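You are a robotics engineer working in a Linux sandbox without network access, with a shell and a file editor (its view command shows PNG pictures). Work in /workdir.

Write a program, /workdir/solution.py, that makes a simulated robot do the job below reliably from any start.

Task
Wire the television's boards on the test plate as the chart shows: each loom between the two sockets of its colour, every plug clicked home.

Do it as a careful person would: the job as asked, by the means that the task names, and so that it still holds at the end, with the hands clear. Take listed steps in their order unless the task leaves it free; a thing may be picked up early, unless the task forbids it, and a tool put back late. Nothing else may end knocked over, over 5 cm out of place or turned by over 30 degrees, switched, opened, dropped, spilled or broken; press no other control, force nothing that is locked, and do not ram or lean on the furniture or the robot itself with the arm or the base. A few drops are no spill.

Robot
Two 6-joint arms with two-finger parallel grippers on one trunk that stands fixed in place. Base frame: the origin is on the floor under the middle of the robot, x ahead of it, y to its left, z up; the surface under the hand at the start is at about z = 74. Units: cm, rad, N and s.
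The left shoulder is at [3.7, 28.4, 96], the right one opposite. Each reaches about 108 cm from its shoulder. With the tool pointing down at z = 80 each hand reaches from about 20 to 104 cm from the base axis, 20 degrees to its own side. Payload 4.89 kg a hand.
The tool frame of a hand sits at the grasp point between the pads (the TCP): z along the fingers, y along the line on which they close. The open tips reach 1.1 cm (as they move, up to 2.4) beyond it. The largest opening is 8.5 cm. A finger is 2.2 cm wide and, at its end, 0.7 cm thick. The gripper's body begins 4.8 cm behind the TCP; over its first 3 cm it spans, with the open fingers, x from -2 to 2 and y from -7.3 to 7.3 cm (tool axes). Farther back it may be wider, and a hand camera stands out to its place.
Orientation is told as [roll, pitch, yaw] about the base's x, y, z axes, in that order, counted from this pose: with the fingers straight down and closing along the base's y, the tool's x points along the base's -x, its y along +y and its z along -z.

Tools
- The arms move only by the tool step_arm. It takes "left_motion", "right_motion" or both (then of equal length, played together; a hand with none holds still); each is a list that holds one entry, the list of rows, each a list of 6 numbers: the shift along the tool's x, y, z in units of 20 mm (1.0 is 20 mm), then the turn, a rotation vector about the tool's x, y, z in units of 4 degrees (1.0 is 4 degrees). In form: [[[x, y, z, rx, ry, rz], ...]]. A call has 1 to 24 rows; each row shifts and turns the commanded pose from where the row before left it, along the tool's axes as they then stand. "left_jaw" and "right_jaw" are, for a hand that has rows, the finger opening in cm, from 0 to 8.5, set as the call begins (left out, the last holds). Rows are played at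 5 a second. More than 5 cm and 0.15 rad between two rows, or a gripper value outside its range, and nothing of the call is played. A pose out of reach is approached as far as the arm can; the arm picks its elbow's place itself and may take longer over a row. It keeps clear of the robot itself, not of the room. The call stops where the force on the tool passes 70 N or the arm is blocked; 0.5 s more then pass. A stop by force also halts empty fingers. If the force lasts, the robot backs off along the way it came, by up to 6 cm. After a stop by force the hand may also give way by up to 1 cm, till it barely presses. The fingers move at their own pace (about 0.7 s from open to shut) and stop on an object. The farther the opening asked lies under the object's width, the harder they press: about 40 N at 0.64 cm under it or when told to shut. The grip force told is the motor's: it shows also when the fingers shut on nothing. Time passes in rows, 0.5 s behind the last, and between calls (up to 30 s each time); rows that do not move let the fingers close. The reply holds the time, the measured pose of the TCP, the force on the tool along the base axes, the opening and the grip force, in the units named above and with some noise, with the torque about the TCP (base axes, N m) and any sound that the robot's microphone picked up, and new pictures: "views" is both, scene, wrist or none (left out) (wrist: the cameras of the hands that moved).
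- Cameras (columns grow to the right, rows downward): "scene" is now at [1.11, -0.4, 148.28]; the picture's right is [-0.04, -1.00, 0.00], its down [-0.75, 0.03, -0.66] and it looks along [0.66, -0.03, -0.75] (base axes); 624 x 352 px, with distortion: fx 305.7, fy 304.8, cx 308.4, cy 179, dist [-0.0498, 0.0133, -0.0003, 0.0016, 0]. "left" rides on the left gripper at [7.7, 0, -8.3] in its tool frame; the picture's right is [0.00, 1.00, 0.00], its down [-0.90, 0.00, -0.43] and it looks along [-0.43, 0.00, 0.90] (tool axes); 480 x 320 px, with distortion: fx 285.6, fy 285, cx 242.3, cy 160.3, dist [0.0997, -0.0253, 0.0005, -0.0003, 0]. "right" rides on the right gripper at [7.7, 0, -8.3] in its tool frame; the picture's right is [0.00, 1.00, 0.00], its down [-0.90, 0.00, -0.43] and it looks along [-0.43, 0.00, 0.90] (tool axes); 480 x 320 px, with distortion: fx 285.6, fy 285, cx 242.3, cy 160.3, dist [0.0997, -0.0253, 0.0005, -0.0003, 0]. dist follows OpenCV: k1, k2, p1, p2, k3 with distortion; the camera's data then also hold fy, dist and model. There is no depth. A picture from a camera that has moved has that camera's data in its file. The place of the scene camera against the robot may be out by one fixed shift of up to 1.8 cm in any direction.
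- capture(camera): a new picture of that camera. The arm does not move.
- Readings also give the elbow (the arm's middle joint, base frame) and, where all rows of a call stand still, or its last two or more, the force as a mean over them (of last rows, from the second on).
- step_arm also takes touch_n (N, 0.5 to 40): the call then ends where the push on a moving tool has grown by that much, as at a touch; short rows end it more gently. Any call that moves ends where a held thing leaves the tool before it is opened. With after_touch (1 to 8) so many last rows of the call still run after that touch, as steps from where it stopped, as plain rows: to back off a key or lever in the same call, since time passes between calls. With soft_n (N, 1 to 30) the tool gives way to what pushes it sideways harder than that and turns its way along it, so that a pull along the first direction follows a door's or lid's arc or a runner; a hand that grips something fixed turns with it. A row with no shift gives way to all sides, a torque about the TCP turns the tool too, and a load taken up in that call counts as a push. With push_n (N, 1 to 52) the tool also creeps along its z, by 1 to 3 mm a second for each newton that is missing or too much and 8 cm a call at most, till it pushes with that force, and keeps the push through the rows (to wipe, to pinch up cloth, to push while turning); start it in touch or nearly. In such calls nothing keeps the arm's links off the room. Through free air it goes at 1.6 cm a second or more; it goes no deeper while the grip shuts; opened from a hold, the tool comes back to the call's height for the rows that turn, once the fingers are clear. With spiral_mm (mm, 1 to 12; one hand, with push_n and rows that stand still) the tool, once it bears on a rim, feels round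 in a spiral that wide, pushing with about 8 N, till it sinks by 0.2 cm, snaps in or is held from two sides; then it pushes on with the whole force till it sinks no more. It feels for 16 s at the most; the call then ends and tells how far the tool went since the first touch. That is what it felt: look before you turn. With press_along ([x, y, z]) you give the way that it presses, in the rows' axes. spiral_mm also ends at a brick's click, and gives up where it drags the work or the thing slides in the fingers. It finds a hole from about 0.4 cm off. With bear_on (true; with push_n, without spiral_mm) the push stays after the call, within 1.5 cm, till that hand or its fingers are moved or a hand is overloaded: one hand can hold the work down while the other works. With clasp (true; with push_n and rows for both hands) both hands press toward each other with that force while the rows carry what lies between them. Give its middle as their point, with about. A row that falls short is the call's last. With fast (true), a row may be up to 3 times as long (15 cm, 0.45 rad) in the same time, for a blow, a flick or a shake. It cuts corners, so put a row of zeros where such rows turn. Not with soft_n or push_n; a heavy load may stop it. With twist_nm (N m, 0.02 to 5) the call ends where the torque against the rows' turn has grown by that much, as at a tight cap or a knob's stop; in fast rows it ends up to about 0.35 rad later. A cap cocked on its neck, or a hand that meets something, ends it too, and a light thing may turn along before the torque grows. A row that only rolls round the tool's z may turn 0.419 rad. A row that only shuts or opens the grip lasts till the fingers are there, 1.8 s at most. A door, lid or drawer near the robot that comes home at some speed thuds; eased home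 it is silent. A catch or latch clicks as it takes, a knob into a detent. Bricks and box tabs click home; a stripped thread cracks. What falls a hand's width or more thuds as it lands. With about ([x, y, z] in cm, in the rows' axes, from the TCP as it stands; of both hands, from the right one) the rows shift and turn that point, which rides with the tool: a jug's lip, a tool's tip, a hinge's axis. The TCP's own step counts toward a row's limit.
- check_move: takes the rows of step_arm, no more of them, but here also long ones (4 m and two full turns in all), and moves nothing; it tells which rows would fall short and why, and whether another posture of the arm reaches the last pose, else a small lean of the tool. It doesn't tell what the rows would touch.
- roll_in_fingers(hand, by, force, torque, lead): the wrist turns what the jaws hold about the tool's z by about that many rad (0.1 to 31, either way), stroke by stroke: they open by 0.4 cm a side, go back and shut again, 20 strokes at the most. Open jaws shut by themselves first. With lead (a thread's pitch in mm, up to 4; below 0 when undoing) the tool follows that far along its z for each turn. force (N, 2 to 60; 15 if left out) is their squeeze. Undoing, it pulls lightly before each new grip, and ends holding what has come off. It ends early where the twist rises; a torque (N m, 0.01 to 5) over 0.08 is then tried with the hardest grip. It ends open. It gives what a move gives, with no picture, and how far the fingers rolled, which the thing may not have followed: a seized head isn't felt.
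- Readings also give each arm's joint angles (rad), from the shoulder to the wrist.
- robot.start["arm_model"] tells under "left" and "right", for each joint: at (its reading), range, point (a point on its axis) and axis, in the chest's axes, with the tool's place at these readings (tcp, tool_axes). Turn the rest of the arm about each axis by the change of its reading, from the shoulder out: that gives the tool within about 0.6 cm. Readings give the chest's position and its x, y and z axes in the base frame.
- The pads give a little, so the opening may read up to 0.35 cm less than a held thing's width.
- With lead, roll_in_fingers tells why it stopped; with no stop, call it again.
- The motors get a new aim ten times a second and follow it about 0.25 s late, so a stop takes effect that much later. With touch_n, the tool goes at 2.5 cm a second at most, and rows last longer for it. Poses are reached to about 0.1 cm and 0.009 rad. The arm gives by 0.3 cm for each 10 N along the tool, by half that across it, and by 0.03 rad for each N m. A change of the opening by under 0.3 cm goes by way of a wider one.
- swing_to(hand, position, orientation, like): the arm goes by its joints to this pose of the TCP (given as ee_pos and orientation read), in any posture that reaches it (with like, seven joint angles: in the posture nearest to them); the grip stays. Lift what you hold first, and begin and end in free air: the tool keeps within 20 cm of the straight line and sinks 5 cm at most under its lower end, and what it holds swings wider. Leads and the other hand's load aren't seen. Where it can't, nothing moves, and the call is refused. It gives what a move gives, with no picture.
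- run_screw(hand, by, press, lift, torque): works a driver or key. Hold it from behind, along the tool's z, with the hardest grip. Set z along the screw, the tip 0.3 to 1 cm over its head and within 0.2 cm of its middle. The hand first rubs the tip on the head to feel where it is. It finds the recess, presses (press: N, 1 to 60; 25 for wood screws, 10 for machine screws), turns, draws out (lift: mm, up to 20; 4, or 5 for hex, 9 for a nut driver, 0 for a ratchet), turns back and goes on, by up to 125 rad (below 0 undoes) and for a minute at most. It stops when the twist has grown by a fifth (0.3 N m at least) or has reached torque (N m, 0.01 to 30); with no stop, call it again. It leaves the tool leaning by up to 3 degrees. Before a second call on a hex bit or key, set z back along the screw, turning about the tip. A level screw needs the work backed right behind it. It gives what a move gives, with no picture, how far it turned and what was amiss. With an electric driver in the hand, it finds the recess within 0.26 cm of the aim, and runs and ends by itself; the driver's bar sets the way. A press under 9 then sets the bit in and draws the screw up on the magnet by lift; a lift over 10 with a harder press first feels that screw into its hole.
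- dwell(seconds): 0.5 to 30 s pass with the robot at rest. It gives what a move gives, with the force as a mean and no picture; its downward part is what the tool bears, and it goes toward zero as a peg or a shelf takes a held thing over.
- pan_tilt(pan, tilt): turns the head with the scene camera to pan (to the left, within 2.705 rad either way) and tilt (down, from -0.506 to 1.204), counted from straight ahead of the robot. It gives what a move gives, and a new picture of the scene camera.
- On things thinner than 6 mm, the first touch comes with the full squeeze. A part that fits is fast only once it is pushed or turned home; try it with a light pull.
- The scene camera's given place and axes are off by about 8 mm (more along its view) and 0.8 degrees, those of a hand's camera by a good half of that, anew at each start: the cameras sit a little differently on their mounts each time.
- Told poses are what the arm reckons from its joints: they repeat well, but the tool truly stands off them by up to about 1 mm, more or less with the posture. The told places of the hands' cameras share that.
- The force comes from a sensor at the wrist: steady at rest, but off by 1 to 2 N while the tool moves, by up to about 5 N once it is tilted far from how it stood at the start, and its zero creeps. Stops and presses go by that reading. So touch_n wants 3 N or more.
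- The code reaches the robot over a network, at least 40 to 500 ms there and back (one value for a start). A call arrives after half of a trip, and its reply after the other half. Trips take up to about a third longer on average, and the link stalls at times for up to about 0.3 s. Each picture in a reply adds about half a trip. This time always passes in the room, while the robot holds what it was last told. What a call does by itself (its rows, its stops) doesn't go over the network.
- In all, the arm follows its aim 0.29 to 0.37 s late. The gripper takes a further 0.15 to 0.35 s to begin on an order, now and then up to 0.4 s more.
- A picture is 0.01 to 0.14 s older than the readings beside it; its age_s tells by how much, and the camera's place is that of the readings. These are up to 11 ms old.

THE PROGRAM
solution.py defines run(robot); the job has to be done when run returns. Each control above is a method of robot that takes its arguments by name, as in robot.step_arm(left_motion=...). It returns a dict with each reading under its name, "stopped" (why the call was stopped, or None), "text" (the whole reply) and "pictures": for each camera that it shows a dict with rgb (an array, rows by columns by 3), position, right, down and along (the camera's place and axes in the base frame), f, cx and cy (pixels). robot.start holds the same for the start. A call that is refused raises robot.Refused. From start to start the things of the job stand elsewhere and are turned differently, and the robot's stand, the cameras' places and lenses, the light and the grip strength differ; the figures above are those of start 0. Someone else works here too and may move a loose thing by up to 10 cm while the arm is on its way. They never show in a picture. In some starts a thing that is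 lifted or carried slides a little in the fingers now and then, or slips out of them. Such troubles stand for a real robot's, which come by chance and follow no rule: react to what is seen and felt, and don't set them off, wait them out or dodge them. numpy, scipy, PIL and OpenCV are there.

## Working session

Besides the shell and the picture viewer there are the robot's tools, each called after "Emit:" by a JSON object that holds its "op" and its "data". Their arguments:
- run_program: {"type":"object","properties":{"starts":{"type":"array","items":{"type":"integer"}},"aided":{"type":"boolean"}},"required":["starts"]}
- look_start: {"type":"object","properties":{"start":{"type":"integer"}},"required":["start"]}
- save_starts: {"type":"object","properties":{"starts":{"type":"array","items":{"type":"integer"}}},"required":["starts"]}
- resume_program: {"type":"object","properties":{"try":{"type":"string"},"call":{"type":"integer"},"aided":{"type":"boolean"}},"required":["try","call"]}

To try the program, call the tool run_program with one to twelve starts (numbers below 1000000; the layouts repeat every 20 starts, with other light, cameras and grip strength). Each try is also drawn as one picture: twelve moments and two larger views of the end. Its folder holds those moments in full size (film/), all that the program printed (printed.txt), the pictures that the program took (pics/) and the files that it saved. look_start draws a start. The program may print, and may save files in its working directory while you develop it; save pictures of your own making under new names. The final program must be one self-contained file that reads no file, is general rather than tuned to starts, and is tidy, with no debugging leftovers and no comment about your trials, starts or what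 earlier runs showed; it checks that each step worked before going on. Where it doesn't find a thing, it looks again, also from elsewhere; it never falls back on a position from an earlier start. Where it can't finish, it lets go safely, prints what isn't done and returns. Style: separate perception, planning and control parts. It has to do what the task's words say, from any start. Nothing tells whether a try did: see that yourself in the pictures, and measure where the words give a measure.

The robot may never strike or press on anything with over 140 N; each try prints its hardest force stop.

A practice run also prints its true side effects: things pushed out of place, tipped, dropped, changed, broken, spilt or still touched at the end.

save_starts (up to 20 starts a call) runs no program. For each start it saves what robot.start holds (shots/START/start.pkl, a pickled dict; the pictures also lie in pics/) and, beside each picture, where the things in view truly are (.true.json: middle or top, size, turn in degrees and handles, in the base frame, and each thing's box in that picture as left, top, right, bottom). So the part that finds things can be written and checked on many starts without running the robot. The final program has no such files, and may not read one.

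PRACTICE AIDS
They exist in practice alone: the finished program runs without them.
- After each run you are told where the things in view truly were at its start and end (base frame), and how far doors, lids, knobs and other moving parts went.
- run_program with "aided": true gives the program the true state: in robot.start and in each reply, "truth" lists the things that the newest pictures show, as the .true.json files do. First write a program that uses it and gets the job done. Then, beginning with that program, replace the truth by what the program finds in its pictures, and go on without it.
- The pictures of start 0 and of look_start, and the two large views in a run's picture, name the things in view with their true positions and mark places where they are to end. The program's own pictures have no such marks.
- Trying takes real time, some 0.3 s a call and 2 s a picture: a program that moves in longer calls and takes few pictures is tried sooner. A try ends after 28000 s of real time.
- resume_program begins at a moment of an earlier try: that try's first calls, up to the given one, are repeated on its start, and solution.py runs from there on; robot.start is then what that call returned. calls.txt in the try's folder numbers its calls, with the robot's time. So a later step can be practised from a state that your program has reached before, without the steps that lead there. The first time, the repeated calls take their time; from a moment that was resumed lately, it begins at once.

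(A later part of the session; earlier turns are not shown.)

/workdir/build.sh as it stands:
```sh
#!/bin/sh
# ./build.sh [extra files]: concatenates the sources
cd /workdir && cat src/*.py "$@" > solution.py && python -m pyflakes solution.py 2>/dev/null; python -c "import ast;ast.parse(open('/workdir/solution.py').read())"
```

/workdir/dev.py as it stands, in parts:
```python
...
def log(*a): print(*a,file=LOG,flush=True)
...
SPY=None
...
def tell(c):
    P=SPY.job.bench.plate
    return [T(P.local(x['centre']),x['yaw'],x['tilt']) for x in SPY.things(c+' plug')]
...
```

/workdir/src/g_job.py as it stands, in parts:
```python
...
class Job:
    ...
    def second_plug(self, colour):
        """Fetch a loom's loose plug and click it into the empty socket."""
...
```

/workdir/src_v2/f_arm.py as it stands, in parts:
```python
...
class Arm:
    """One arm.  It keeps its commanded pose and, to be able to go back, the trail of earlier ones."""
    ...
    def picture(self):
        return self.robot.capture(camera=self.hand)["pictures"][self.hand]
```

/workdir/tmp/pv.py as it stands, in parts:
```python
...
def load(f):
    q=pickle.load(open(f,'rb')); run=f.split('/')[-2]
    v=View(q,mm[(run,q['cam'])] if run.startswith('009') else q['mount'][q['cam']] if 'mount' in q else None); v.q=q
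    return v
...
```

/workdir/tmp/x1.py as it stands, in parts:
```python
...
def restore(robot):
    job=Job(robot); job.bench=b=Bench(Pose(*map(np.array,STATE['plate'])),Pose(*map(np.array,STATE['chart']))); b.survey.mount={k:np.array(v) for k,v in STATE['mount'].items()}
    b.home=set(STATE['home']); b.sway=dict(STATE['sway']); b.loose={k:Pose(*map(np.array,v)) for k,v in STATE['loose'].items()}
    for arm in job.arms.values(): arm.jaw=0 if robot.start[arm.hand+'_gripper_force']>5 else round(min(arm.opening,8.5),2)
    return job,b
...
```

```bash
cd /workdir && cat src/g_job.py
```

```text
# =============================================================================================
# THE JOB
# =============================================================================================

# Views of the sockets for the left hand, mirrored for the right: target, distance, yaw, lean.
SURVEY_VIEWS = (((0, 4, 2.5), 30, 0, 0), ((-4, 6, 2.5), 18, 0, 30),
                ((2, 6, 2.5), 19, -35, 0), ((0, 7, 2.5), 20, 90, -55))
# The spots, left of the plate, round which the table is looked over; mirrored for the right.
TABLE_SPOTS = ((-4, 28), (-20, 14), (8, 40))
LOOKING_JAW = 4.0
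STEPS_PER_TURN, MOST_TURNS = 10, 12


class Bench:
    """What is known of the plate, the chart and the looms."""

    def __init__(self, plate, chart):
        self.survey, self.chart = Survey(plate), chart
        self.home = set()   # (colour, index) of the sockets with a plug clicked home
        self.lying = {}     # colour: the Loom, while neither plug is home
        self.loose = {}     # colour: the pose of the other plug, while one is home
        self.sway = {}      # colour: the side to which its arch leans

    @property
    def plate(self):
        return self.survey.plate

    def seat(self, colour, k):
        return seat_pose(self.plate, colour, k)

    def empty(self, colour):
        return [k for k in (0, 1) if (colour, k) not in self.home]

    def room(self, without=None):
        """All that is in the way, but for the loose parts of the loom `without`."""
        boxes = fixed_boxes(self.plate, self.chart) + [plug_box(colour, self.seat(colour, k)) for colour, k in self.home]
        leads, arches = [], []
        for colour in SOCKETS:
            empty = self.empty(colour)
            if colour == without:
                continue
            if not empty:
                sway = 6 * self.sway.get(colour, 0) * self.plate.R[:, 1]
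                arches.append(lead_between(self.seat(colour, 0), self.seat(colour, 1), sway))
            elif len(empty) == 1 and colour in self.loose:
                boxes.append(plug_box(colour, self.loose[colour]))
                arches.append(lead_between(self.seat(colour, 1 - empty[0]), self.loose[colour]))
            elif colour in self.lying:
                boxes += [plug_box(colour, plug) for plug in self.lying[colour].plugs]
                leads.append(self.lying[colour].lead)
        return Room(self.plate.p[2], boxes, leads, arches)


class Job:
    def __init__(self, robot):
        self.robot, self.bench = robot, None
        readings = dict(robot.start)
        self.arms = {hand: Arm(robot, hand, readings) for hand in HANDS}
        self.models = {colour: PlugModel(colour) for colour in SOCKETS}
        self.worker = {colour: self.arm_for(pair[0][1]) for colour, pair in SOCKETS.items()}
        self.last_held = {}     # colour: where the loom was when it was last let go
        self.relaid = set()     # the looms that have been moved on the table

    def arm_for(self, side):
        return self.arms["left" if side > 0 else "right"]

    def both_arms(self, colour):
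        return self.worker[colour], self.arm_for(-self.worker[colour].side)

    # ----- moving an empty hand -------------------------------------------------------------

    def park(self, arm):
        spot = Pose(np.array([50, 56 * arm.side, TABLE_Z + 34]), TOOL_DOWN)
        if arm.aim.gap(spot)[0] > 1:
            arm.go([at_height(arm.aim, max(arm.aim.p[2], TABLE_Z + TRAVEL_HEIGHT + 4)), spot], jaw=WIDE_OPEN)

    def way_to(self, arm, goal, jaw):
        """Waypoints to a pose, once the other arm is out of the way."""
        self.park(self.arm_for(-arm.side))
        return self.bench.room().route(arm.aim, goal, max(jaw, arm.jaw))

    def travel(self, arm, goal, jaw):
        arm.go(self.way_to(arm, goal, jaw), jaw=jaw, rest=2)

    def withdraw(self, arm, jaw, room=None):
        """Open the fingers and draw the hand back."""
        arm.set_jaw(jaw)
        arm.go((room or self.bench.room()).way_out(arm.aim, jaw), step=1.2)

    # ----- looking --------------------------------------------------------------------------

    def view(self, arm):
        return View(arm.picture(), self.bench.survey.mount[arm.hand])

    def view_from(self, arm, pose, jaw=WIDE_OPEN):
        self.travel(arm, pose, jaw)
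        return self.view(arm)

    def views_from(self, arm, poses, jaw):
        """Views from those of the poses that are in reach."""
        for pose in poses:
            if arm.reaches(self.way_to(arm, pose, jaw)):
                yield self.view_from(arm, pose, jaw)

    def find_bench(self):
        """Find the plate and the chart, then fix the plate and the hand cameras by the sockets."""
        for arm in self.arms.values():
            self.park(arm)
        pan, tilt = self.robot.start["head pan, tilt"]
        for to_left, down in ((0, 0), (0, -0.15), (0.4, 0), (-0.4, 0), (0, 0.2)):
            scene = View(self.robot.pan_tilt(pan=pan + to_left, tilt=min(tilt + down, 1.2))["pictures"]["scene"])
            plate = find_plate(scene)
            if plate:
                self.bench = Bench(plate, find_chart(scene, plate))
                if self.bench.chart:
                    break
        if not self.bench:
            raise Trouble("the test plate is nowhere to be seen")
        survey = self.bench.survey
        for arm in self.arms.values():
            for k, (target, distance, yaw, lean) in enumerate(SURVEY_VIEWS):
                target = survey.plate.apply(np.multiply(target, [1, arm.side, 1]))
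                view = self.view_from(arm, camera_pose(target, distance, tool_axes(yaw * arm.side, lean)))
                plate = align_plate(view, survey.plate, 7) if k == 0 else survey.plate
                if not survey.sightings:
                    survey.plate = plate
                survey.add(arm.hand, view, spot_mouths(view, plate, 0.9))
                survey.solve()
            if survey.count(arm.hand) < 2:
                raise Trouble(f"the {arm.hand} hand's camera does not make out the sockets")

    def look_over(self, arm, spot):
        """Note the looms that lie flat on the table round a spot on this arm's side of the plate."""
        bench = self.bench
        target = bench.plate.apply([spot[0], spot[1] * arm.side, PLUG_HALF_THICK])
        for view in self.views_from(arm, [camera_pose(target, 40, tool_axes(90 * arm.side, -25.5))], WIDE_OPEN):
            points = level_grid(Pose(target, bench.plate.R), np.arange(-32, 32, 0.3), np.arange(-24, 24, 0.3))
            points = points[view.shows(view.project(points), 8) & beside_plate(bench.plate, points)]
            if bench.chart:
                points = points[~behind_chart(view, bench.plate @ bench.chart, points)]
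            for colour in (colour for colour in SOCKETS if len(bench.empty(colour)) == 2):
                loom = find_loom(self.models[colour], view, clear_of_cloth([view], bench.plate, colour, points))
                known = bench.lying.get(colour)
                if loom and (not known or self.worker[colour] is arm or loom.merit > known.merit):
                    bench.lying[colour], self.worker[colour] = loom, arm

    def loose_plugs(self, colour, views, centre, reach):
        """Fits of this colour's loose plugs within `reach` of `centre`, the best first."""
        room, steps = self.bench.room(colour), np.arange(-reach, reach, 0.3)
        ground = Pose(np.append(centre[:2], room.table), np.eye(3))
        points = np.vstack([level_grid(ground, steps, steps, z).reshape(-1, 3) for z in np.arange(0.5, 6.5, 0.3)])
        points = clear_of_cloth(views, self.bench.plate, colour, points)
        fits = find_anyhow(self.models[colour], views, points, room.table, lambda places: room.box_gap(places) > 0.33)
        return [fit for fit in fits if fit[1] > FAIR_FIT]

    def look_closely(self, arm, colour, centre):
        """The loose plug at about `centre`, or None, and the views that show it."""
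        views = []
        for view in self.views_from(arm, viewpoints(self.bench.room(), centre, LOOKING_JAW), LOOKING_JAW):
            views.append(view)
            plug, score = max(self.loose_plugs(colour, views, centre, 4), default=(None, 0),
                              key=lambda fit: min(fit[1], SURE_FIT) - 0.01 * np.linalg.norm(fit[0].p - centre))
            if len(views) == 3 or score > SURE_FIT:
                return plug, views
        return None, views

    def search(self, arm, colour, centres, wanted):
        """Loose plugs in any attitude, sought from high up round one centre after another."""
        found = []
        for centre in centres:
            centre = np.append(centre[:2], self.bench.plate.p[2] + 2)
            poses = [camera_pose(centre, 35, tool_axes(yaw, 3)) for yaw in (-75, -25, 25, 75)]
            found += self.loose_plugs(colour, list(self.views_from(arm, poses, WIDE_OPEN)), centre, 15)
            found = distinct_fits(found)[:wanted]
            if len(found) == wanted and found[-1][1] > SURE_FIT:
                break
        if len(found) < wanted:
            raise Trouble("a plug is nowhere to be seen")
        return [plug for plug, _ in found]

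    def find_loose_loom(self, colour):
        """A loom that is not plugged in: looked for flat on the table, then anywhere and in any attitude."""
        bench, (arm, other_arm) = self.bench, self.both_arms(colour)
        before = bench.lying.pop(colour, None)
        centres = [self.last_held.pop(colour)] if colour in self.last_held else []
        looks = [(arm, TABLE_SPOTS[0])] if centres else itertools.product((arm, other_arm), TABLE_SPOTS)
        for look in looks:
            self.look_over(*look)
            if colour in bench.lying:
                return bench.lying[colour]
        centres += [before.plugs[0].p] if before else []
        centres += [bench.plate.apply([x, y * arm.side, 0]) for y in (5, 30) for x in (-14, 10)]
        plugs = self.search(arm, colour, centres, 2)
        bench.lying[colour], self.last_held[colour] = Loom(tuple(plugs), lead_between(*plugs), FAIR_FIT), plugs[0].p
        return bench.lying[colour]

    def inspect(self):
        """Look at the wired sockets; those without a plug down in them no longer count as done."""
        bench = self.bench
        for arm in self.arms.values():
            arm.heard.clear()
            sockets = [(colour, k) for colour, k in bench.home if SOCKETS[colour][0][1] * arm.side > 0]
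            target = bench.plate.apply([0, 8 * arm.side, 3])
            poses = [camera_pose(target, 33, tool_axes(yaw, 12)) for yaw in (-20, 20)] if sockets else []
            views = list(self.views_from(arm, poses, WIDE_OPEN))
            mouths = set().union(*(spot_mouths(view, bench.plate, 0.4, sockets) for view in views))
            for colour, k in sockets:
                seat = bench.seat(colour, k)
                heights = [height_in_socket(self.models[colour], view, seat)[0] for view in views]
                if (colour, k) in mouths or min(heights, default=0) > 0.35:
                    bench.home.remove((colour, k))
                    bench.loose[colour], self.last_held[colour] = seat.shifted(0.7 * Z), seat.p

    # ----- handling -------------------------------------------------------------------------

    def close_on(self, arm, plug, grasp):
        """From the start of the run-up, take a plug."""
        tool = plug @ grasp.hold
        arm.go([backed(tool, 1.5)], step=1.5, jaw=grasp.jaw, rest=2)
        arm.play(between(arm.aim, tool, 0.3), touch_n=6)
        if arm.pose.gap(tool)[0] > 0.45:
            raise Trouble("the fingers met something short of the plug")
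        arm.grip(grasp.width)

    def press_home(self, arm, colour, k, held, spiral_mm):
        """Press the held plug down.  It is home if it clicks, or is both felt and seen to be at its seat."""
        seat = self.bench.seat(colour, k)
        if not arm.press_down(spiral_mm):
            height, score = height_in_socket(self.models[colour], self.view(arm), seat)
            if height > 0.12 or score < FAIR_FIT or (arm.pose @ held).p[2] > seat.p[2] + 0.15:
                return False
        self.bench.home.add((colour, k))
        return True

    def plug_in(self, arm, colour, k, grasp):
        """Click the held plug, which hangs over its socket, home."""
        model, seat, held = self.models[colour], self.bench.seat(colour, k), grasp.hold.inverse()
        for spiral_mm, ahead in ((4, 0), (6, 0), (6, 0.3), (6, -0.3)):
            arm.go([seat.shifted(HOVER * Z) @ held.inverse()], step=1, rest=2)
            if not arm.held_width:
                raise Trouble("the plug has slipped out of the fingers")
            seen, score = model.refine([self.view(arm)], arm.pose @ held, HELD_SPREAD)
            if score > FAIR_FIT:
                held = arm.pose.inverse() @ seen
            arm.go([seat.shifted(0.9 * Z + ahead * X) @ held.inverse()], step=1, rest=2)
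            if self.press_home(arm, colour, k, held, spiral_mm):
                return
        raise Trouble("the plug does not click home")

    def shift_plug(self, colour, views, room, moves, least_height):
        """Move a plug by its lead, in the best way that either arm can follow."""
        lead, refused = trace_lead(views, colour, moves[0][0], 5.0), []
        for grasp, path in shift_plans(room, lead, moves, least_height):
            tools = [pose @ grasp.hold for pose in path]
            if any(tools[0].gap(first)[1] + tools[-1].gap(last)[1] < 0.2 for first, *_, last in refused):
                continue
            for arm in self.both_arms(colour):
                if arm.reaches(self.way_to(arm, backed(tools[0]), grasp.jaw) + tools):
                    self.travel(arm, backed(tools[0]), grasp.jaw)
                    self.close_on(arm, path[0], grasp)
                    arm.go(tools[1:3] + [tools[3].shifted(Z)], step=1.0, angle=0.08)
                    arm.play(between(arm.aim, tools[3], 0.3), touch_n=6)
                    self.withdraw(arm, grasp.jaw + 0.4, room)
                    return
            refused.append(tools)
        raise Trouble("the plug lies where neither it nor its lead can be taken")

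    def lay_ready(self, arm, colour, plugs, stand):
        """Move a loom that cannot be taken as it lies, plug by plug, to a free place on the table."""
        bench, refused = self.bench, []
        room = bench.room(colour)
        for goals, (grasp, rise) in lying_places(room, bench.plate, colour, *plugs, stand):
            if any(distance < 3 and angle < 0.2 for distance, angle in map(goals[0].gap, refused)):
                continue
            outwards = 1.5 * unit((goals[0].p - [0, 28 * arm.side, 0]) * [1, 1, 0])
            tools = [pose @ grasp.hold for pose in [goals[0].shifted(outwards), goals[0].shifted(-outwards), *rise]]
            if arm.reaches(self.way_to(arm, backed(tools[0]), grasp.jaw) + tools):
                break
            refused.append(goals[0])
        else:
            raise Trouble("there is no free place to take the loom from")
        self.relaid.add(colour)
        plugs = list(plugs)
        for k in sorted((0, 1), key=lambda k: -np.linalg.norm(goals[k].p - plugs[1 - k].p)):
            distance, angle = plugs[k].gap(goals[k])
            if distance < 0.6 and angle < 0.2:
                continue
            plug, views = self.look_closely(arm, colour, plugs[k].p)
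            if not plug or np.linalg.norm(plug.p - plugs[1 - k].p) < 1:
                return
            on_plate = room.box_gap(lead_between(plug, plugs[1 - k]) * [1, 1, 0] + room.table * Z).min() < -0.3
            moves = [(start, goals[k], start.gap(goals[k])[1]) for start in faces(plug, goals[k])]
            self.last_held[colour] = goals[k].p
            self.shift_plug(colour, views, room.plus([plug_box(colour, plugs[1 - k])]), moves, TRAVEL_HEIGHT * on_plate)
            plugs[k] = goals[k]

    def plan_first(self, arm, colour, plug, twin, stand):
        """(grasp, tool poses that stand the loom up, tool poses that carry it), all in reach; or None."""
        room, seat = self.bench.room(colour), self.bench.seat(colour, 0)
        if not lies_ready(plug, twin, room.table):
            return None
        for grasp, rise in pick_plans(room, colour, plug, twin, seat):
            tool = plug @ grasp.hold
            way_in = self.way_to(arm, backed(tool), grasp.jaw) + [tool]
            routes = carry_routes(room, rise[-1], seat, stand, grasp)
            rise = [pose @ grasp.hold for pose in rise]
            for route in routes[:4] if arm.reaches(way_in + rise) else ():
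                route = [pose @ grasp.hold for pose in route]
                if arm.reaches(way_in + rise + route):
                    return grasp, rise, route
        return None

    def first_plug(self, colour):
        """Take a loom from the table, stand one plug beside the far socket and click the other into it."""
        bench, model = self.bench, self.models[colour]
        loom = self.find_loose_loom(colour)
        arm, room, seat = self.worker[colour], bench.room(colour), bench.seat(colour, 0)
        stand = choose_stand(room, colour, seat, bench.seat(colour, 1))
        plug, twin = lead_plug(loom.plugs, stand)
        tangled = colour not in self.relaid and room.lead_gap(loom.lead) < 2 * LEAD_RADIUS
        plan = None if tangled else self.plan_first(arm, colour, plug, twin, stand)
        if plan:
            view = self.view_from(arm, backed(plug @ plan[0].hold), 6.0)
            (plug, score), (twin, _) = (model.refine([view], pose, LYING_SPREAD) for pose in (plug, twin))
            if score < FAIR_FIT:
                raise Trouble("the loom is no longer where it was")
            plan = self.plan_first(arm, colour, plug, twin, stand)
        if not plan:
            self.lay_ready(arm, colour, (plug, twin), stand)
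            return
        grasp, rise, route = plan
        try:
            self.close_on(arm, plug, grasp)
            arm.go(rise[:2], step=1.0, angle=0.08)
            arm.go(rise[2:] + route[:3], step=2.0, angle=0.08, rest=5)
            arm.go(route[3:], step=1.0)
            self.plug_in(arm, colour, 0, grasp)
        finally:
            self.last_held[colour] = arm.aim.p
        bench.loose[colour], bench.sway[colour] = stand_pose(room, colour, seat, stand), math.copysign(1, stand[1])
        self.withdraw(arm, grasp.jaw)

    def plan_second(self, arm, colour, plug, seat):
        """(the plug's pose by the face that suits, grasp, tool poses to over the socket), all in reach; or None."""
        room = self.bench.room(colour)
        for pose in faces(plug, seat):
            grasp = best_grasp(room, pose, seat, side_grasps(colour))
            if grasp:
                tool, *route = (at @ grasp.hold for at in [pose] + fetch_route(room, pose, seat, grasp))
                if arm.reaches(self.way_to(arm, backed(tool), grasp.jaw) + [tool] + route):
                    return pose, grasp, route
        return None

    def stand_again(self, colour, views, plug, seated, seat):
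        """Put a fallen second plug back on its tongue."""
        room = self.bench.room(colour)
        stand = stand_pose(room, colour, seated, choose_stand(room, colour, seated, seat))
        own_lead = [lead_between(seated, plug)[:15]] + [lead_between(seated, stand, sway * X)[:24] for sway in (-4, 0, 4)]
        self.shift_plug(colour, views, room.plus(arches=own_lead), standing_moves(plug, seated, stand), ARCH_LIFT)
        self.bench.loose[colour] = stand

    def second_plug(self, colour):
        """Fetch a loom's loose plug and click it into the empty socket."""
        bench, model, arm = self.bench, self.models[colour], self.worker[colour]
        k = bench.empty(colour)[0]
        seat, seated = bench.seat(colour, k), bench.seat(colour, 1 - k)
        plug, views = self.look_closely(arm, colour, bench.loose[colour].p)
        if not plug:
            centres = [(seated.p + bench.loose[colour].p) / 2] + [seated.p + 14 * way for way in (-X, Y, -Y, X)]
            bench.loose[colour], = self.search(arm, colour, centres, 1)
            return
        bench.loose[colour] = plug
        plan = self.plan_second(arm, colour, plug, seat)
        if plan:
            views.append(self.view_from(arm, backed(plan[0] @ plan[1].hold), LOOKING_JAW))
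            plug, score = model.refine(views if len(views) == 3 else model.clearest(views, plug), plug, NEAR_SPREAD)
            if score < FAIR_FIT:
                raise Trouble("the second plug is no longer where it was")
            plan = self.plan_second(arm, colour, plug, seat)
        if not plan:
            self.stand_again(colour, views, plug, seated, seat)
            return
        plug, grasp, route = plan
        self.close_on(arm, plug, grasp)
        in_mouth = np.all(abs(seat.local(plug.p)) < [0.3, 0.3, 0.6])
        if not (in_mouth and self.press_home(arm, colour, k, grasp.hold.inverse(), 2)):
            arm.go(route, step=1.2, angle=0.08)
            self.plug_in(arm, colour, k, grasp)
        self.withdraw(arm, grasp.jaw)

    # ----- the order of the work ------------------------------------------------------------

    def let_go(self):
        """Put back what is held, higher up if it now hangs by its lead, and draw the hand away."""
        for arm in self.arms.values():
            with contextlib.suppress(Trouble):
                if arm.jaw == 0 and arm.opening > 0.2:
                    arm.retrace(0 if arm.held_width else 3.5)
            with contextlib.suppress(Trouble):
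                if arm.jaw == 0 or arm.aim.p[2] < TABLE_Z + 8:
                    self.withdraw(arm, arm.jaw or min(max(arm.opening + 1.0, 2.0), WIDE_OPEN))

    def attempt(self, step, *details):
        try:
            step(*details)
        except Trouble as trouble:
            print(*details, trouble, sep=": ")
            self.let_go()

    def wire(self, colour):
        for _ in range(STEPS_PER_TURN):
            empty = self.bench.empty(colour)
            if empty:
                self.attempt(self.first_plug if len(empty) == 2 else self.second_plug, colour)

    def unwired(self):
        return [colour for colour in SOCKETS if not self.bench or self.bench.empty(colour)]

    def do(self):
        """Wire loom after loom.  One that comes out again goes first, one that fails goes last."""
        self.find_bench()
        queue = list(SOCKETS)
        for _ in range(MOST_TURNS):
            colour = queue.pop(0)
            self.wire(colour)
            if self.bench.empty(colour):
                queue.append(colour)
            if not queue or any("pop" in sound for arm in self.arms.values() for sound in arm.heard):
                self.attempt(self.inspect)
                queue = [colour for colour in self.unwired() if colour not in queue] + queue
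            if not queue:
                return

    def stand_back(self):
        self.let_go()
        for arm in self.arms.values():
            with contextlib.suppress(Trouble):
                self.park(arm)


def run(robot):
    job = Job(robot)
    try:
        job.attempt(job.do)
    finally:
        job.stand_back()
        unwired = job.unwired()
        print("Not done, the looms: " + ", ".join(unwired) if unwired else "All five looms are wired.")
```

Emit:
{"op": "resume_program", "data": {"try": "044_start38", "call": 368, "aided": true}}

```text
start 38: the program ran to its end; ended at 802 s after 96 calls; force stops 0; side effects: none; picture: runs/045_start38/film.png
truly, at the start (base frame, cm): red loom middle [57.3, 38.0, 74.3]; red plug middle [53.5, 30.3, 74.5], turned 65.0 degrees; red plug middle [57.2, 29.8, 74.5], turned -58.0 degrees; yellow loom middle [67.6, 36.1, 74.3]; yellow plug middle [69.6, 28.2, 74.5], turned -79.0 degrees; yellow plug middle [74.0, 29.7, 74.5], turned 129.0 degrees; blue loom middle [70.5, -32.4, 74.4]; blue plug middle [70.1, -23.9, 74.6], turned 76.0 degrees; blue plug middle [73.0, -24.5, 74.5], turned 76.0 degrees; green loom middle [64.8, -28.6, 74.5]; green plug middle [58.0, -22.9, 74.5], turned 54.0 degrees; green plug middle [62.1, -20.8, 74.5], turned 34.0 degrees; orange loom middle [84.1, -26.7, 74.3]; orange plug middle [78.0, -20.7, 74.5], turned 41.0 degrees; orange plug middle [81.9, -18.4, 74.5], turned -86.0 degrees; wiring chart middle [94.7, 6.8, 87.3], turned -90.0 degrees
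truly, at the end (base frame, cm): red loom middle [57.3, 38.0, 74.3]; red plug middle [53.5, 30.3, 74.5], turned 65.0 degrees; red plug middle [57.2, 29.8, 74.5], turned -58.0 degrees; yellow loom middle [67.6, 36.1, 74.3]; yellow plug middle [69.6, 28.2, 74.5], turned -79.0 degrees; yellow plug middle [74.0, 29.7, 74.5], turned 129.0 degrees; blue loom middle [79.7, 6.8, 76.9]; blue plug middle [73.4, 3.5, 77.3], turned 180.0 degrees; blue plug middle [75.1, 12.4, 75.8], turned 109.0 degrees; green plug middle [62.1, -27.0, 74.5], turned 15.0 degrees; green plug middle [65.3, -24.3, 74.5], turned 114.0 degrees; orange plug middle [78.0, -20.7, 74.5], turned 41.0 degrees; wiring chart middle [94.7, 6.8, 87.3], turned -90.0 degrees; screen cloth middle [80.9, 57.8, 75.3], its own corners [[69.1, 47.4, 74.1], [90.2, 47.4, 74.1], [91.9, 67.1, 74.4], [70.1, 67.6, 74.2]], 43% lying open
blue: the plug lies where neither it nor its lead can be taken
blue: the plug lies where neither it nor its lead can be taken
blue: the plug lies where neither it nor its lead can be taken
blue: the plug lies where neither it nor its lead can be taken
blue: the plug lies where neither it nor its lead can be taken
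blue: the plug lies where neither it nor its lead can be taken
blue: the plug lies where neither it nor its lead can be taken
blue: the plug lies where neither it nor its lead can be taken
```

```bash
cd /workdir && cat runs/045_start38/log.txt | cut -c1-220 | head -90; cat tmp/lg.sh; cat tmp/pm.py; ls runs/045_start38
```

```text
[0] second_plug blue
[0] look_closely right blue [74.63 12.52 75.25]
   look_closely -> [P([6.20 8.45 1.21] a[-0.92 0.21 -0.33] n[0.32 -0.08 -0.94]) [. .]]
   truth [[4.95 -0.56 3.26] y180 t4, [6.28 8.34 1.26] y168 t73]
      [7] check: right hand would fall short: row 2, 3, 4, 5, 6 (row 2: joint 3 at its end (1 is at the shoulder); short by 4.2 cm and 0.454 rad; another posture of the arm reac
[7] stand_again blue [. .] P([6.20 8.45 1.21] a[-0.92 0.21 -0.33] n[0.32 -0.08 -0.94]) P([5.00 -0.50 3.32] a[0 0 -1.00] n[-1.00 0 0]) P([-2.50 -5.50 3.32] a[0 0 -1.00] n[-1.00 0 0])
[7] shift_plug P([5.70 7.80 1.95] a[0 0 -1.00] n[-1.00 0 0]) (17.0,)
      [8] check: right hand would fall short: row 2, 3, 4, 5, 6 (row 2: the arm is stretched; short by 3.4 cm and 0.297 rad; another posture of the arm reaches the last pose)
[13] close_on left P([6.20 8.45 1.21] a[-0.92 0.21 -0.33] n[-0.32 0.08 0.94]) G(slant35 at[0.23 0 -2.55] play0.55 c1.05)
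   opening 0.31 off [0.05 0.01 0.05]
   truth [[4.95 -0.56 3.26] y180 t4, [6.48 7.94 1.46] y150 t74]
[22] second_plug blue
[22] look_closely right blue [74.12 11.86 75.99]
   look_closely -> [P([6.35 8.03 1.47] a[-0.94 -0.13 -0.33] n[0.35 -0.18 -0.92]) [. .]]
   truth [[4.95 -0.56 3.26] y180 t4, [6.48 7.94 1.46] y150 t74]
      [31] check: right hand would fall short: row 2, 3, 4, 5, 6 (row 2: joint 3 at its end (1 is at the shoulder); short by 6.1 cm and 0.506 rad; another posture of the arm reac
[31] stand_again blue [. .] P([6.35 8.03 1.47] a[-0.94 -0.13 -0.33] n[0.35 -0.18 -0.92]) P([5.00 -0.50 3.32] a[0 0 -1.00] n[-1.00 0 0]) P([-2.50 -5.50 3.32] a[0 0 -1.00] n[-1.00 0 0])
[31] shift_plug P([5.70 7.80 1.95] a[0 0 -1.00] n[-1.00 0 0]) (17.0,)
      [32] check: right hand would fall short: row 2, 3, 4, 5, 6 (row 2: joint 3 at its end (1 is at the shoulder); short by 5.3 cm and 0.349 rad; another posture of the arm reac
[37] close_on left P([6.35 8.03 1.47] a[-0.94 -0.13 -0.33] n[-0.35 0.18 0.92]) G(slant35 at[-0.02 0 -2.55] play0.55 c0.68)
   opening 0.31 off [-0.03 -0.02 0]
   truth [[4.95 -0.56 3.26] y180 t4, [6.68 8.34 1.76] y109 t88]
[46] second_plug blue
[46] look_closely right blue [74.12 11.86 75.99]
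   look_closely -> [P([6.59 8.43 1.83] a[-0.97 -0.26 -0.04] n[0.19 -0.59 -0.79]) [. .]]
   truth [[4.95 -0.56 3.26] y180 t4, [6.68 8.34 1.76] y109 t88]
[54] stand_again blue [. .] P([6.59 8.43 1.83] a[-0.97 -0.26 -0.04] n[0.19 -0.59 -0.79]) P([5.00 -0.50 3.32] a[0 0 -1.00] n[-1.00 0 0]) P([-2.50 -5.50 3.32] a[0 0 -1.00] n[-1.00 0 0])
[54] shift_plug P([5.70 7.80 1.95] a[0 0 -1.00] n[-1.00 0 0]) (17.0,)
   TROUBLE in shift_plug the plug lies where neither it nor its lead can be taken
   TROUBLE in stand_again the plug lies where neither it nor its lead can be taken
   TROUBLE in second_plug the plug lies where neither it nor its lead can be taken
[54] let_go
[54] second_plug blue
[54] look_closely right blue [75.01 12.49 75.87]
   look_closely -> [P([6.56 8.41 1.84] a[-0.96 -0.26 -0.06] n[0.20 -0.58 -0.79]) [. .]]
   truth [[4.95 -0.56 3.26] y180 t4, [6.68 8.34 1.76] y109 t88]
[60] stand_again blue [. .] P([6.56 8.41 1.84] a[-0.96 -0.26 -0.06] n[0.20 -0.58 -0.79]) P([5.00 -0.50 3.32] a[0 0 -1.00] n[-1.00 0 0]) P([-2.50 -5.50 3.32] a[0 0 -1.00] n[-1.00 0 0])
[60] shift_plug P([5.70 7.80 1.95] a[0 0 -1.00] n[-1.00 0 0]) (17.0,)
   TROUBLE in shift_plug the plug lies where neither it nor its lead can be taken
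   TROUBLE in stand_again the plug lies where neither it nor its lead can be taken
   TROUBLE in second_plug the plug lies where neither it nor its lead can be taken
[60] let_go
[60] second_plug blue
[60] look_closely right blue [74.98 12.47 75.88]
   look_closely -> [P([6.56 8.42 1.86] a[-0.96 -0.26 -0.04] n[-0.19 0.58 0.79]) [. .]]
   truth [[4.95 -0.56 3.26] y180 t4, [6.68 8.34 1.76] y109 t88]
[66] stand_again blue [. .] P([6.56 8.42 1.86] a[-0.96 -0.26 -0.04] n[-0.19 0.58 0.79]) P([5.00 -0.50 3.32] a[0 0 -1.00] n[-1.00 0 0]) P([-2.50 -5.50 3.32] a[0 0 -1.00] n[-1.00 0 0])
[66] shift_plug P([5.70 7.80 1.95] a[0 0 -1.00] n[-1.00 0 0]) (17.0,)
   TROUBLE in shift_plug the plug lies where neither it nor its lead can be taken
   TROUBLE in stand_again the plug lies where neither it nor its lead can be taken
   TROUBLE in second_plug the plug lies where neither it nor its lead can be taken
[66] let_go
[66] second_plug blue
[66] look_closely right blue [74.98 12.48 75.90]
   look_closely -> [P([6.53 8.41 1.85] a[-0.96 -0.26 -0.05] n[0.20 -0.57 -0.79]) [. .]]
   truth [[4.95 -0.56 3.26] y180 t4, [6.68 8.34 1.76] y109 t88]
[72] stand_again blue [. .] P([6.53 8.41 1.85] a[-0.96 -0.26 -0.05] n[0.20 -0.57 -0.79]) P([5.00 -0.50 3.32] a[0 0 -1.00] n[-1.00 0 0]) P([-2.50 -5.50 3.32] a[0 0 -1.00] n[-1.00 0 0])
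[72] shift_plug P([5.70 7.80 1.95] a[0 0 -1.00] n[-1.00 0 0]) (17.0,)
   TROUBLE in shift_plug the plug lies where neither it nor its lead can be taken
   TROUBLE in stand_again the plug lies where neither it nor its lead can be taken
   TROUBLE in second_plug the plug lies where neither it nor its lead can be taken
[72] let_go
[72] second_plug blue
[72] look_closely right blue [74.96 12.47 75.89]
   look_closely -> [P([6.56 8.43 1.87] a[-0.96 -0.26 -0.05] n[-0.20 0.58 0.79]) [. .]]
   truth [[4.95 -0.56 3.26] y180 t4, [6.68 8.34 1.76] y109 t88]
[78] stand_again blue [. .] P([6.56 8.43 1.87] a[-0.96 -0.26 -0.05] n[-0.20 0.58 0.79]) P([5.00 -0.50 3.32] a[0 0 -1.00] n[-1.00 0 0]) P([-2.50 -5.50 3.32] a[0 0 -1.00] n[-1.00 0 0])
[78] shift_plug P([5.70 7.80 1.95] a[0 0 -1.00] n[-1.00 0 0]) (17.0,)
   TROUBLE in shift_plug the plug lies where neither it nor its lead can be taken
   TROUBLE in stand_again the plug lies where neither it nor its lead can be taken
   TROUBLE in second_plug the plug lies where neither it nor its lead can be taken
[78] let_go
[78] second_plug blue
[78] look_closely right blue [74.98 12.49 75.91]
   look_closely -> [P([6.54 8.40 1.83] a[-0.96 -0.26 -0.05] n[0.20 -0.58 -0.79]) [. .]]
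   truth [[4.95 -0.56 3.26] y180 t4, [6.68 8.34 1.76] y109 t88]
[84] stand_again blue [. .] P([6.54 8.40 1.83] a[-0.96 -0.26 -0.05] n[0.20 -0.58 -0.79]) P([5.00 -0.50 3.32] a[0 0 -1.00] n[-1.00 0 0]) P([-2.50 -5.50 3.32] a[0 0 -1.00] n[-1.00 0 0])
[84] shift_plug P([5.70 7.80 1.95] a[0 0 -1.00] n[-1.00 0 0]) (17.0,)
   TROUBLE in shift_plug the plug lies where neither it nor its lead can be taken
   TROUBLE in stand_again the plug lies where neither it nor its lead can be taken
   TROUBLE in second_plug the plug lies where neither it nor its lead can be taken
[84] let_go
[84] second_plug blue
[84] look_closely right blue [74.97 12.46 75.87]
   look_closely -> [P([6.59 8.41 1.83] a[-0.96 -0.26 -0.04] n[-0.19 0.57 0.80]) [. .]]
   truth [[4.95 -0.56 3.26] y180 t4, [6.68 8.34 1.76] y109 t88]
[90] stand_again blue [. .] P([6.59 8.41 1.83] a[-0.96 -0.26 -0.04] n[-0.19 0.57 0.80]) P([5.00 -0.50 3.32] a[0 0 -1.00] n[-1.00 0 0]) P([-2.50 -5.50 3.32] a[0 0 -1.00] n[-1.00 0 0])
[90] shift_plug P([5.70 7.80 1.95] a[0 0 -1.00] n[-1.00 0 0]) (17.0,)
   TROUBLE in shift_plug the plug lies where neither it nor its lead can be taken
   TROUBLE in stand_again the plug lies where neither it nor its lead can be taken
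#!/bin/sh
# lg.sh run [from] [to]: condensed log
grep -v -E 'force on the tool changed|^   refine|check:|TROUBLE in (shift_plug|lay_ready|first_plug|second_plug|stand_again)' $1/log.txt | sed -e 's/truth \[\]//' -e 's/(np.float64(\([0-9.]*\)),)/\1/' -e 's/ play/ p/' | cut -c1-${W:-150} | sed -n "${2:-1},${3:-999}p"
import sys,cv2,numpy as np,pickle
out,sc,cols=sys.argv[1],float(sys.argv[2]),int(sys.argv[3])
ims=[np.ascontiguousarray(pickle.load(open(f,'rb'))['rgb'][...,::-1]) for f in sys.argv[4:]]
ims=[cv2.resize(i,(int(480*sc),int(320*sc)),interpolation=cv2.INTER_CUBIC if sc>=1 else cv2.INTER_AREA) for i in ims]
for i,f in zip(ims,sys.argv[4:]): cv2.putText(i,f.split('/')[-1][:-4],(4,14),0,0.5,(0,255,255),1)
while len(ims)%cols: ims.append(ims[0]*0)
cv2.imwrite(out,np.vstack([np.hstack(ims[i:i+cols]) for i in range(0,len(ims),cols)]))
calls.txt
film
film.png
log.txt
p003_b_look_closely.pkl
p006_b_look_closely.pkl
p022_b_stand_again.pkl
p027_b_look_closely.pkl
p030_b_look_closely.pkl
p046_b_stand_again.pkl
p051_b_look_closely.pkl
p054_b_look_closely.pkl
p057_b_look_closely.pkl
p060_b_look_closely.pkl
p063_b_look_closely.pkl
p066_b_look_closely.pkl
p069_b_look_closely.pkl
p072_b_look_closely.pkl
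p075_b_look_closely.pkl
p078_b_look_closely.pkl
p081_b_look_closely.pkl
p084_b_look_closely.pkl
p087_b_look_closely.pkl
p090_b_look_closely.pkl
p093_b_look_closely.pkl
p096_b_look_closely.pkl
pics
printed.txt
solution.py
```

View /workdir/runs/045_start38/film.png

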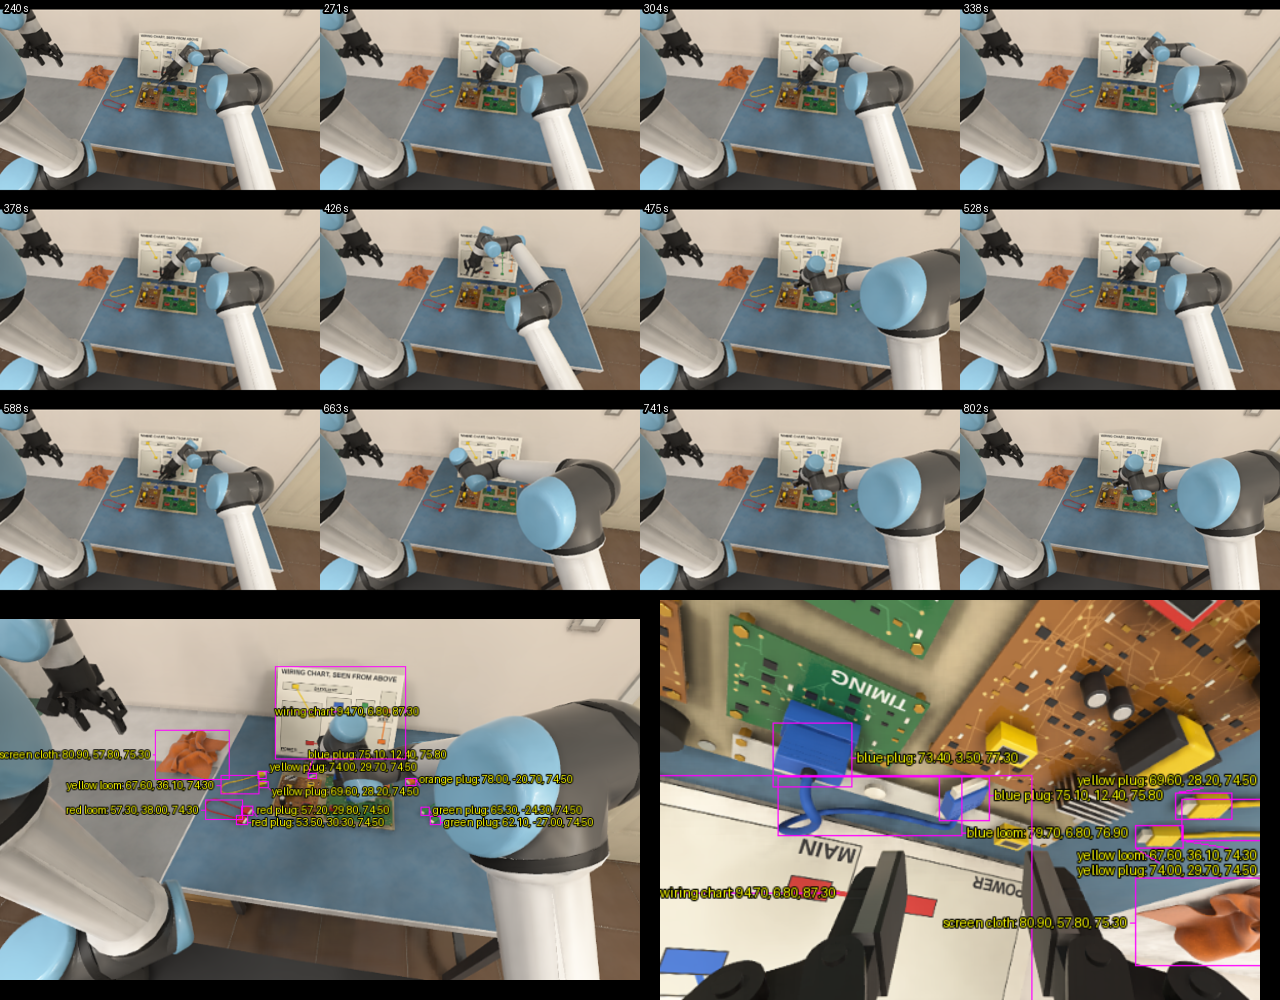

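```bash
cd /workdir && python3 tmp/pm.py tmp/m.png 1.0 3 runs/045_start38/p003_* runs/045_start38/p006_* runs/045_start38/p022_* runs/045_start38/p027_* runs/045_start38/p030_* runs/045_start38/p046_*; sed -n 1,50p runs/045_start38/calls.txt | cut -c1-200
```

```text
1 3.8 s step_arm
2 7.6 s step_arm
3 8.9 s pan_tilt
4 14.1 s step_arm
5 14.3 s capture
6 16.9 s step_arm
7 17.1 s capture
8 19.9 s step_arm
9 20.2 s capture
10 25.7 s step_arm
11 25.9 s capture
12 31.4 s step_arm
13 36.7 s step_arm
14 37.0 s capture
15 39.6 s step_arm
16 39.8 s capture
17 42.7 s step_arm
18 43.0 s capture
19 48.5 s step_arm
20 48.8 s capture
21 49.6 s check_move
22 52.9 s step_arm
23 53.1 s capture
24 55.2 s check_move
25 55.5 s check_move
26 59.2 s step_arm
27 59.5 s capture
28 59.8 s check_move
29 62.9 s step_arm
30 63.1 s capture
31 66.8 s check_move
32 71.7 s step_arm
33 73.8 s step_arm
34 75.7 s step_arm
35 78.4 s step_arm
36 80.5 s step_arm
37 82.3 s step_arm
38 84.8 s step_arm
39 87.4 s step_arm
40 87.6 s check_move
41 90.9 s step_arm
42 91.1 s capture
43 91.5 s check_move
44 94.6 s step_arm
45 94.8 s capture
46 98.5 s check_move
47 104.3 s step_arm
48 106.4 s step_arm
49 108.3 s step_arm
50 111.0 s step_arm
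```

View /workdir/tmp/m.png

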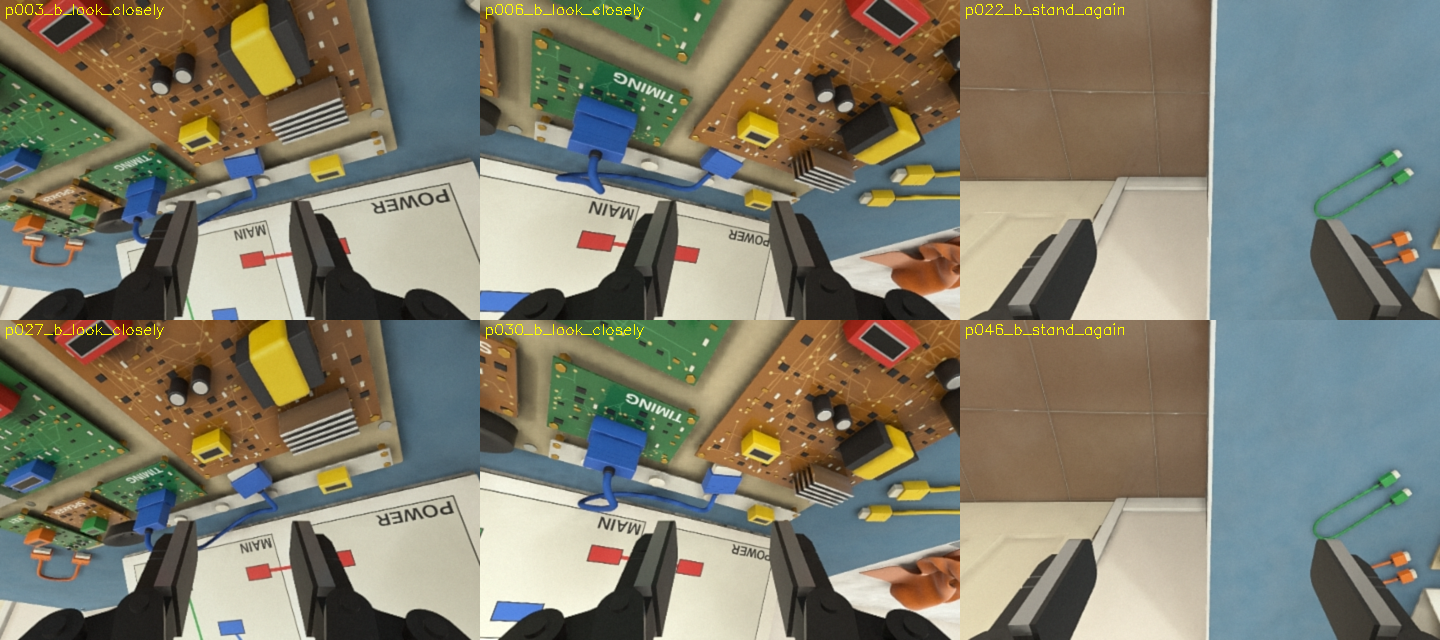

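```bash
cd /workdir && cat tmp/mk.py; python3 tmp/mk.py runs/045_start38/p006_b_look_closely.pkl <<'E'
def _run(robot):
    job,b=restore(robot); c='blue'
    go0=Arm.go; sj=Arm.set_jaw
    def snap(arm,t):
        old=SPY.tag; SPY.tag=t; robot.capture(camera='scene'); arm.picture(); SPY.tag=old; log('snap',t,tell(c),arm.force,arm.opening)
    def go(self,w,**k):
        if k.get('angle')==0.08 and len(w)==3:
            for i,x in enumerate(w): go0(self,[x],**k); snap(self,'lift%d'%i)
        else: go0(self,w,**k)
    def set_jaw(self,j):
        if j>0: snap(self,'down')
        sj(self,j); snap(self,'jaw')
    Arm.go=go; Arm.set_jaw=set_jaw
    job.second_plug(c)
    snap(job.arms['left'],'end')
E
./build.sh dev.py tmp/x1.py
```

```text
import pickle,sys,numpy as np
def header(f):
    q=pickle.load(open(f,'rb'))
    state=dict(plate=[x.tolist() for x in q['plate']],chart=[x.tolist() for x in q['chart']],mount={k:v.tolist() for k,v in q['mount'].items()},home=q['home'],sway=q['sway'],loose={k:[x.tolist() for x in v] for k,v in q['loose'].items()})
    return '''
STATE=%r
def restore(robot):
    job=Job(robot); job.bench=b=Bench(Pose(*map(np.array,STATE['plate'])),Pose(*map(np.array,STATE['chart']))); b.survey.mount={k:np.array(v) for k,v in STATE['mount'].items()}
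    b.home=set(STATE['home']); b.sway=dict(STATE['sway']); b.loose={k:Pose(*map(np.array,v)) for k,v in STATE['loose'].items()}
    for arm in job.arms.values(): arm.jaw=0 if robot.start[arm.hand+'_gripper_force']>5 else round(min(arm.opening,8.5),2)
    return job,b
'''%state
open('tmp/x1.py','w').write(header(sys.argv[1])+sys.stdin.read())
```

Emit:
{"op": "resume_program", "data": {"try": "044_start38", "call": 368, "aided": true}}

```text
start 38: the program ran to its end; ended at 657 s after 37 calls; force stops 0; side effects: none; picture: runs/046_start38/film.png
truly, at the start (base frame, cm): red loom middle [57.3, 38.0, 74.3]; red plug middle [53.5, 30.3, 74.5], turned 65.0 degrees; red plug middle [57.2, 29.8, 74.5], turned -58.0 degrees; yellow loom middle [67.6, 36.1, 74.3]; yellow plug middle [69.6, 28.2, 74.5], turned -79.0 degrees; yellow plug middle [74.0, 29.7, 74.5], turned 129.0 degrees; blue loom middle [70.5, -32.4, 74.4]; blue plug middle [70.1, -23.9, 74.6], turned 76.0 degrees; blue plug middle [73.0, -24.5, 74.5], turned 76.0 degrees; green loom middle [64.8, -28.6, 74.5]; green plug middle [58.0, -22.9, 74.5], turned 54.0 degrees; green plug middle [62.1, -20.8, 74.5], turned 34.0 degrees; orange loom middle [84.1, -26.7, 74.3]; orange plug middle [78.0, -20.7, 74.5], turned 41.0 degrees; orange plug middle [81.9, -18.4, 74.5], turned -86.0 degrees; wiring chart middle [94.7, 6.8, 87.3], turned -90.0 degrees
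truly, at the end (base frame, cm): yellow loom middle [67.6, 36.1, 74.3]; yellow plug middle [69.6, 28.2, 74.5], turned -79.0 degrees; yellow plug middle [74.0, 29.7, 74.5], turned 129.0 degrees; blue loom middle [79.7, 6.8, 76.9]; blue plug middle [73.4, 3.5, 77.3], turned 180.0 degrees; blue plug middle [75.1, 12.4, 75.8], turned 109.0 degrees; green loom middle [69.4, -31.6, 74.3]; green plug middle [62.1, -27.0, 74.5], turned 15.0 degrees; green plug middle [65.3, -24.3, 74.5], turned 114.0 degrees; orange loom middle [84.1, -26.7, 74.3]; orange plug middle [78.0, -20.7, 74.5], turned 41.0 degrees; orange plug middle [81.9, -18.4, 74.5], turned -86.0 degrees; wiring chart middle [94.7, 6.8, 87.3], turned -90.0 degrees
```

```bash
cd /workdir && cut -c1-230 runs/046_start38/log.txt; ls runs/046_start38; python3 - <<'E'
import pickle,glob,cv2,numpy as np
fs=sorted(glob.glob('runs/046_start38/p*.pkl'))
S=[];H=[]
for f in fs:
    q=pickle.load(open(f,'rb'))
    if 'look' in f or 'stand_again' in f: continue
    im=np.ascontiguousarray(q['rgb'][...,::-1])
    if q['cam']=='scene': im=cv2.resize(im[60:220,230:390],(360,360),interpolation=cv2.INTER_CUBIC); cv2.putText(im,q['tag'],(4,14),0,0.5,(0,0,255),1); S.append(im)
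    else: H.append(cv2.resize(im,(360,240)))
print(len(S),len(H))
rows=[np.vstack([s,h]) for s,h in zip(S,H)]
while len(rows)%4: rows.append(rows[0]*0)
cv2.imwrite('tmp/m.png',np.vstack([np.hstack(rows[i:i+4]) for i in range(0,len(rows),4)]))
E
```

```text
[0] second_plug blue
[0] look_closely right blue [74.63 12.52 75.25]
   look_closely -> [P([6.21 8.44 1.20] a[-0.92 0.21 -0.33] n[-0.32 0.08 0.94]) [. .]]
   truth [[4.95 -0.56 3.26] y180 t4, [6.28 8.34 1.26] y168 t73]
      [7] check: right hand would fall short: row 2, 3, 4, 5, 6 (row 2: joint 3 at its end (1 is at the shoulder); short by 4.2 cm and 0.436 rad; another posture of the arm reac
[7] stand_again blue [. .] P([6.21 8.44 1.20] a[-0.92 0.21 -0.33] n[-0.32 0.08 0.94]) P([5.00 -0.50 3.32] a[0 0 -1.00] n[-1.00 0 0]) P([-2.50 -5.50 3.32] a[0 0 -1.00] n[-1.00 0 0])
[7] shift_plug P([5.70 7.80 1.95] a[0 0 -1.00] n[-1.00 0 0]) (17.0,)
      [8] check: right hand would fall short: row 2, 3, 4, 5, 6 (row 2: the arm is stretched; short by 3.4 cm and 0.279 rad; another posture of the arm reaches the last pose)
[13] close_on left P([6.21 8.44 1.20] a[-0.92 0.21 -0.33] n[-0.32 0.08 0.94]) G(slant35 at[0.23 0 -2.55] play0.55 c1.05)
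snap jaw [[4.95 -0.56 3.26] y180 t4, [6.28 8.34 1.26] y168 t73] [0.10 -0.50 -0.40] 0.31
   opening 0.31 off [0.03 -0.05 0.06]
snap lift0 [[4.95 -0.56 3.26] y180 t4, [6.28 8.54 16.76] y-159 t66] [0.60 0.10 -0.80] 0.31
snap lift1 [[4.95 -0.56 3.26] y180 t4, [5.78 7.94 16.96] y171 t1] [-0.30 2.30 1.10] 0.31
snap lift2 [[4.95 -0.56 3.26] y180 t4, [5.78 7.84 2.96] y-162 t1] [0 2.30 0.90] 0.31
snap down [[4.95 -0.56 3.26] y180 t4, [5.78 7.84 1.96] y-163 t3] [-0.40 2.30 1.80] 0.31
snap jaw [[4.95 -0.56 3.26] y180 t4, [6.68 8.34 1.76] y109 t89] [-0.40 2.40 0.80] 1.91
   truth [[4.95 -0.56 3.26] y180 t4, [6.68 8.34 1.76] y109 t89]
snap end [[4.95 -0.56 3.26] y180 t4, [6.68 8.34 1.76] y109 t89] [0.30 2.50 0.70] 1.91
real time 101 s
calls.txt
film
film.png
log.txt
p003_b_look_closely.pkl
p006_b_look_closely.pkl
p017_jaw.pkl
p018_jaw.pkl
p020_lift0.pkl
p021_lift0.pkl
p023_lift1.pkl
p024_lift1.pkl
p026_lift2.pkl
p027_lift2.pkl
p029_down.pkl
p030_down.pkl
p032_jaw.pkl
p033_jaw.pkl
p035_b_stand_again.pkl
p036_end.pkl
p037_end.pkl
pics
printed.txt
solution.py
7 7
```

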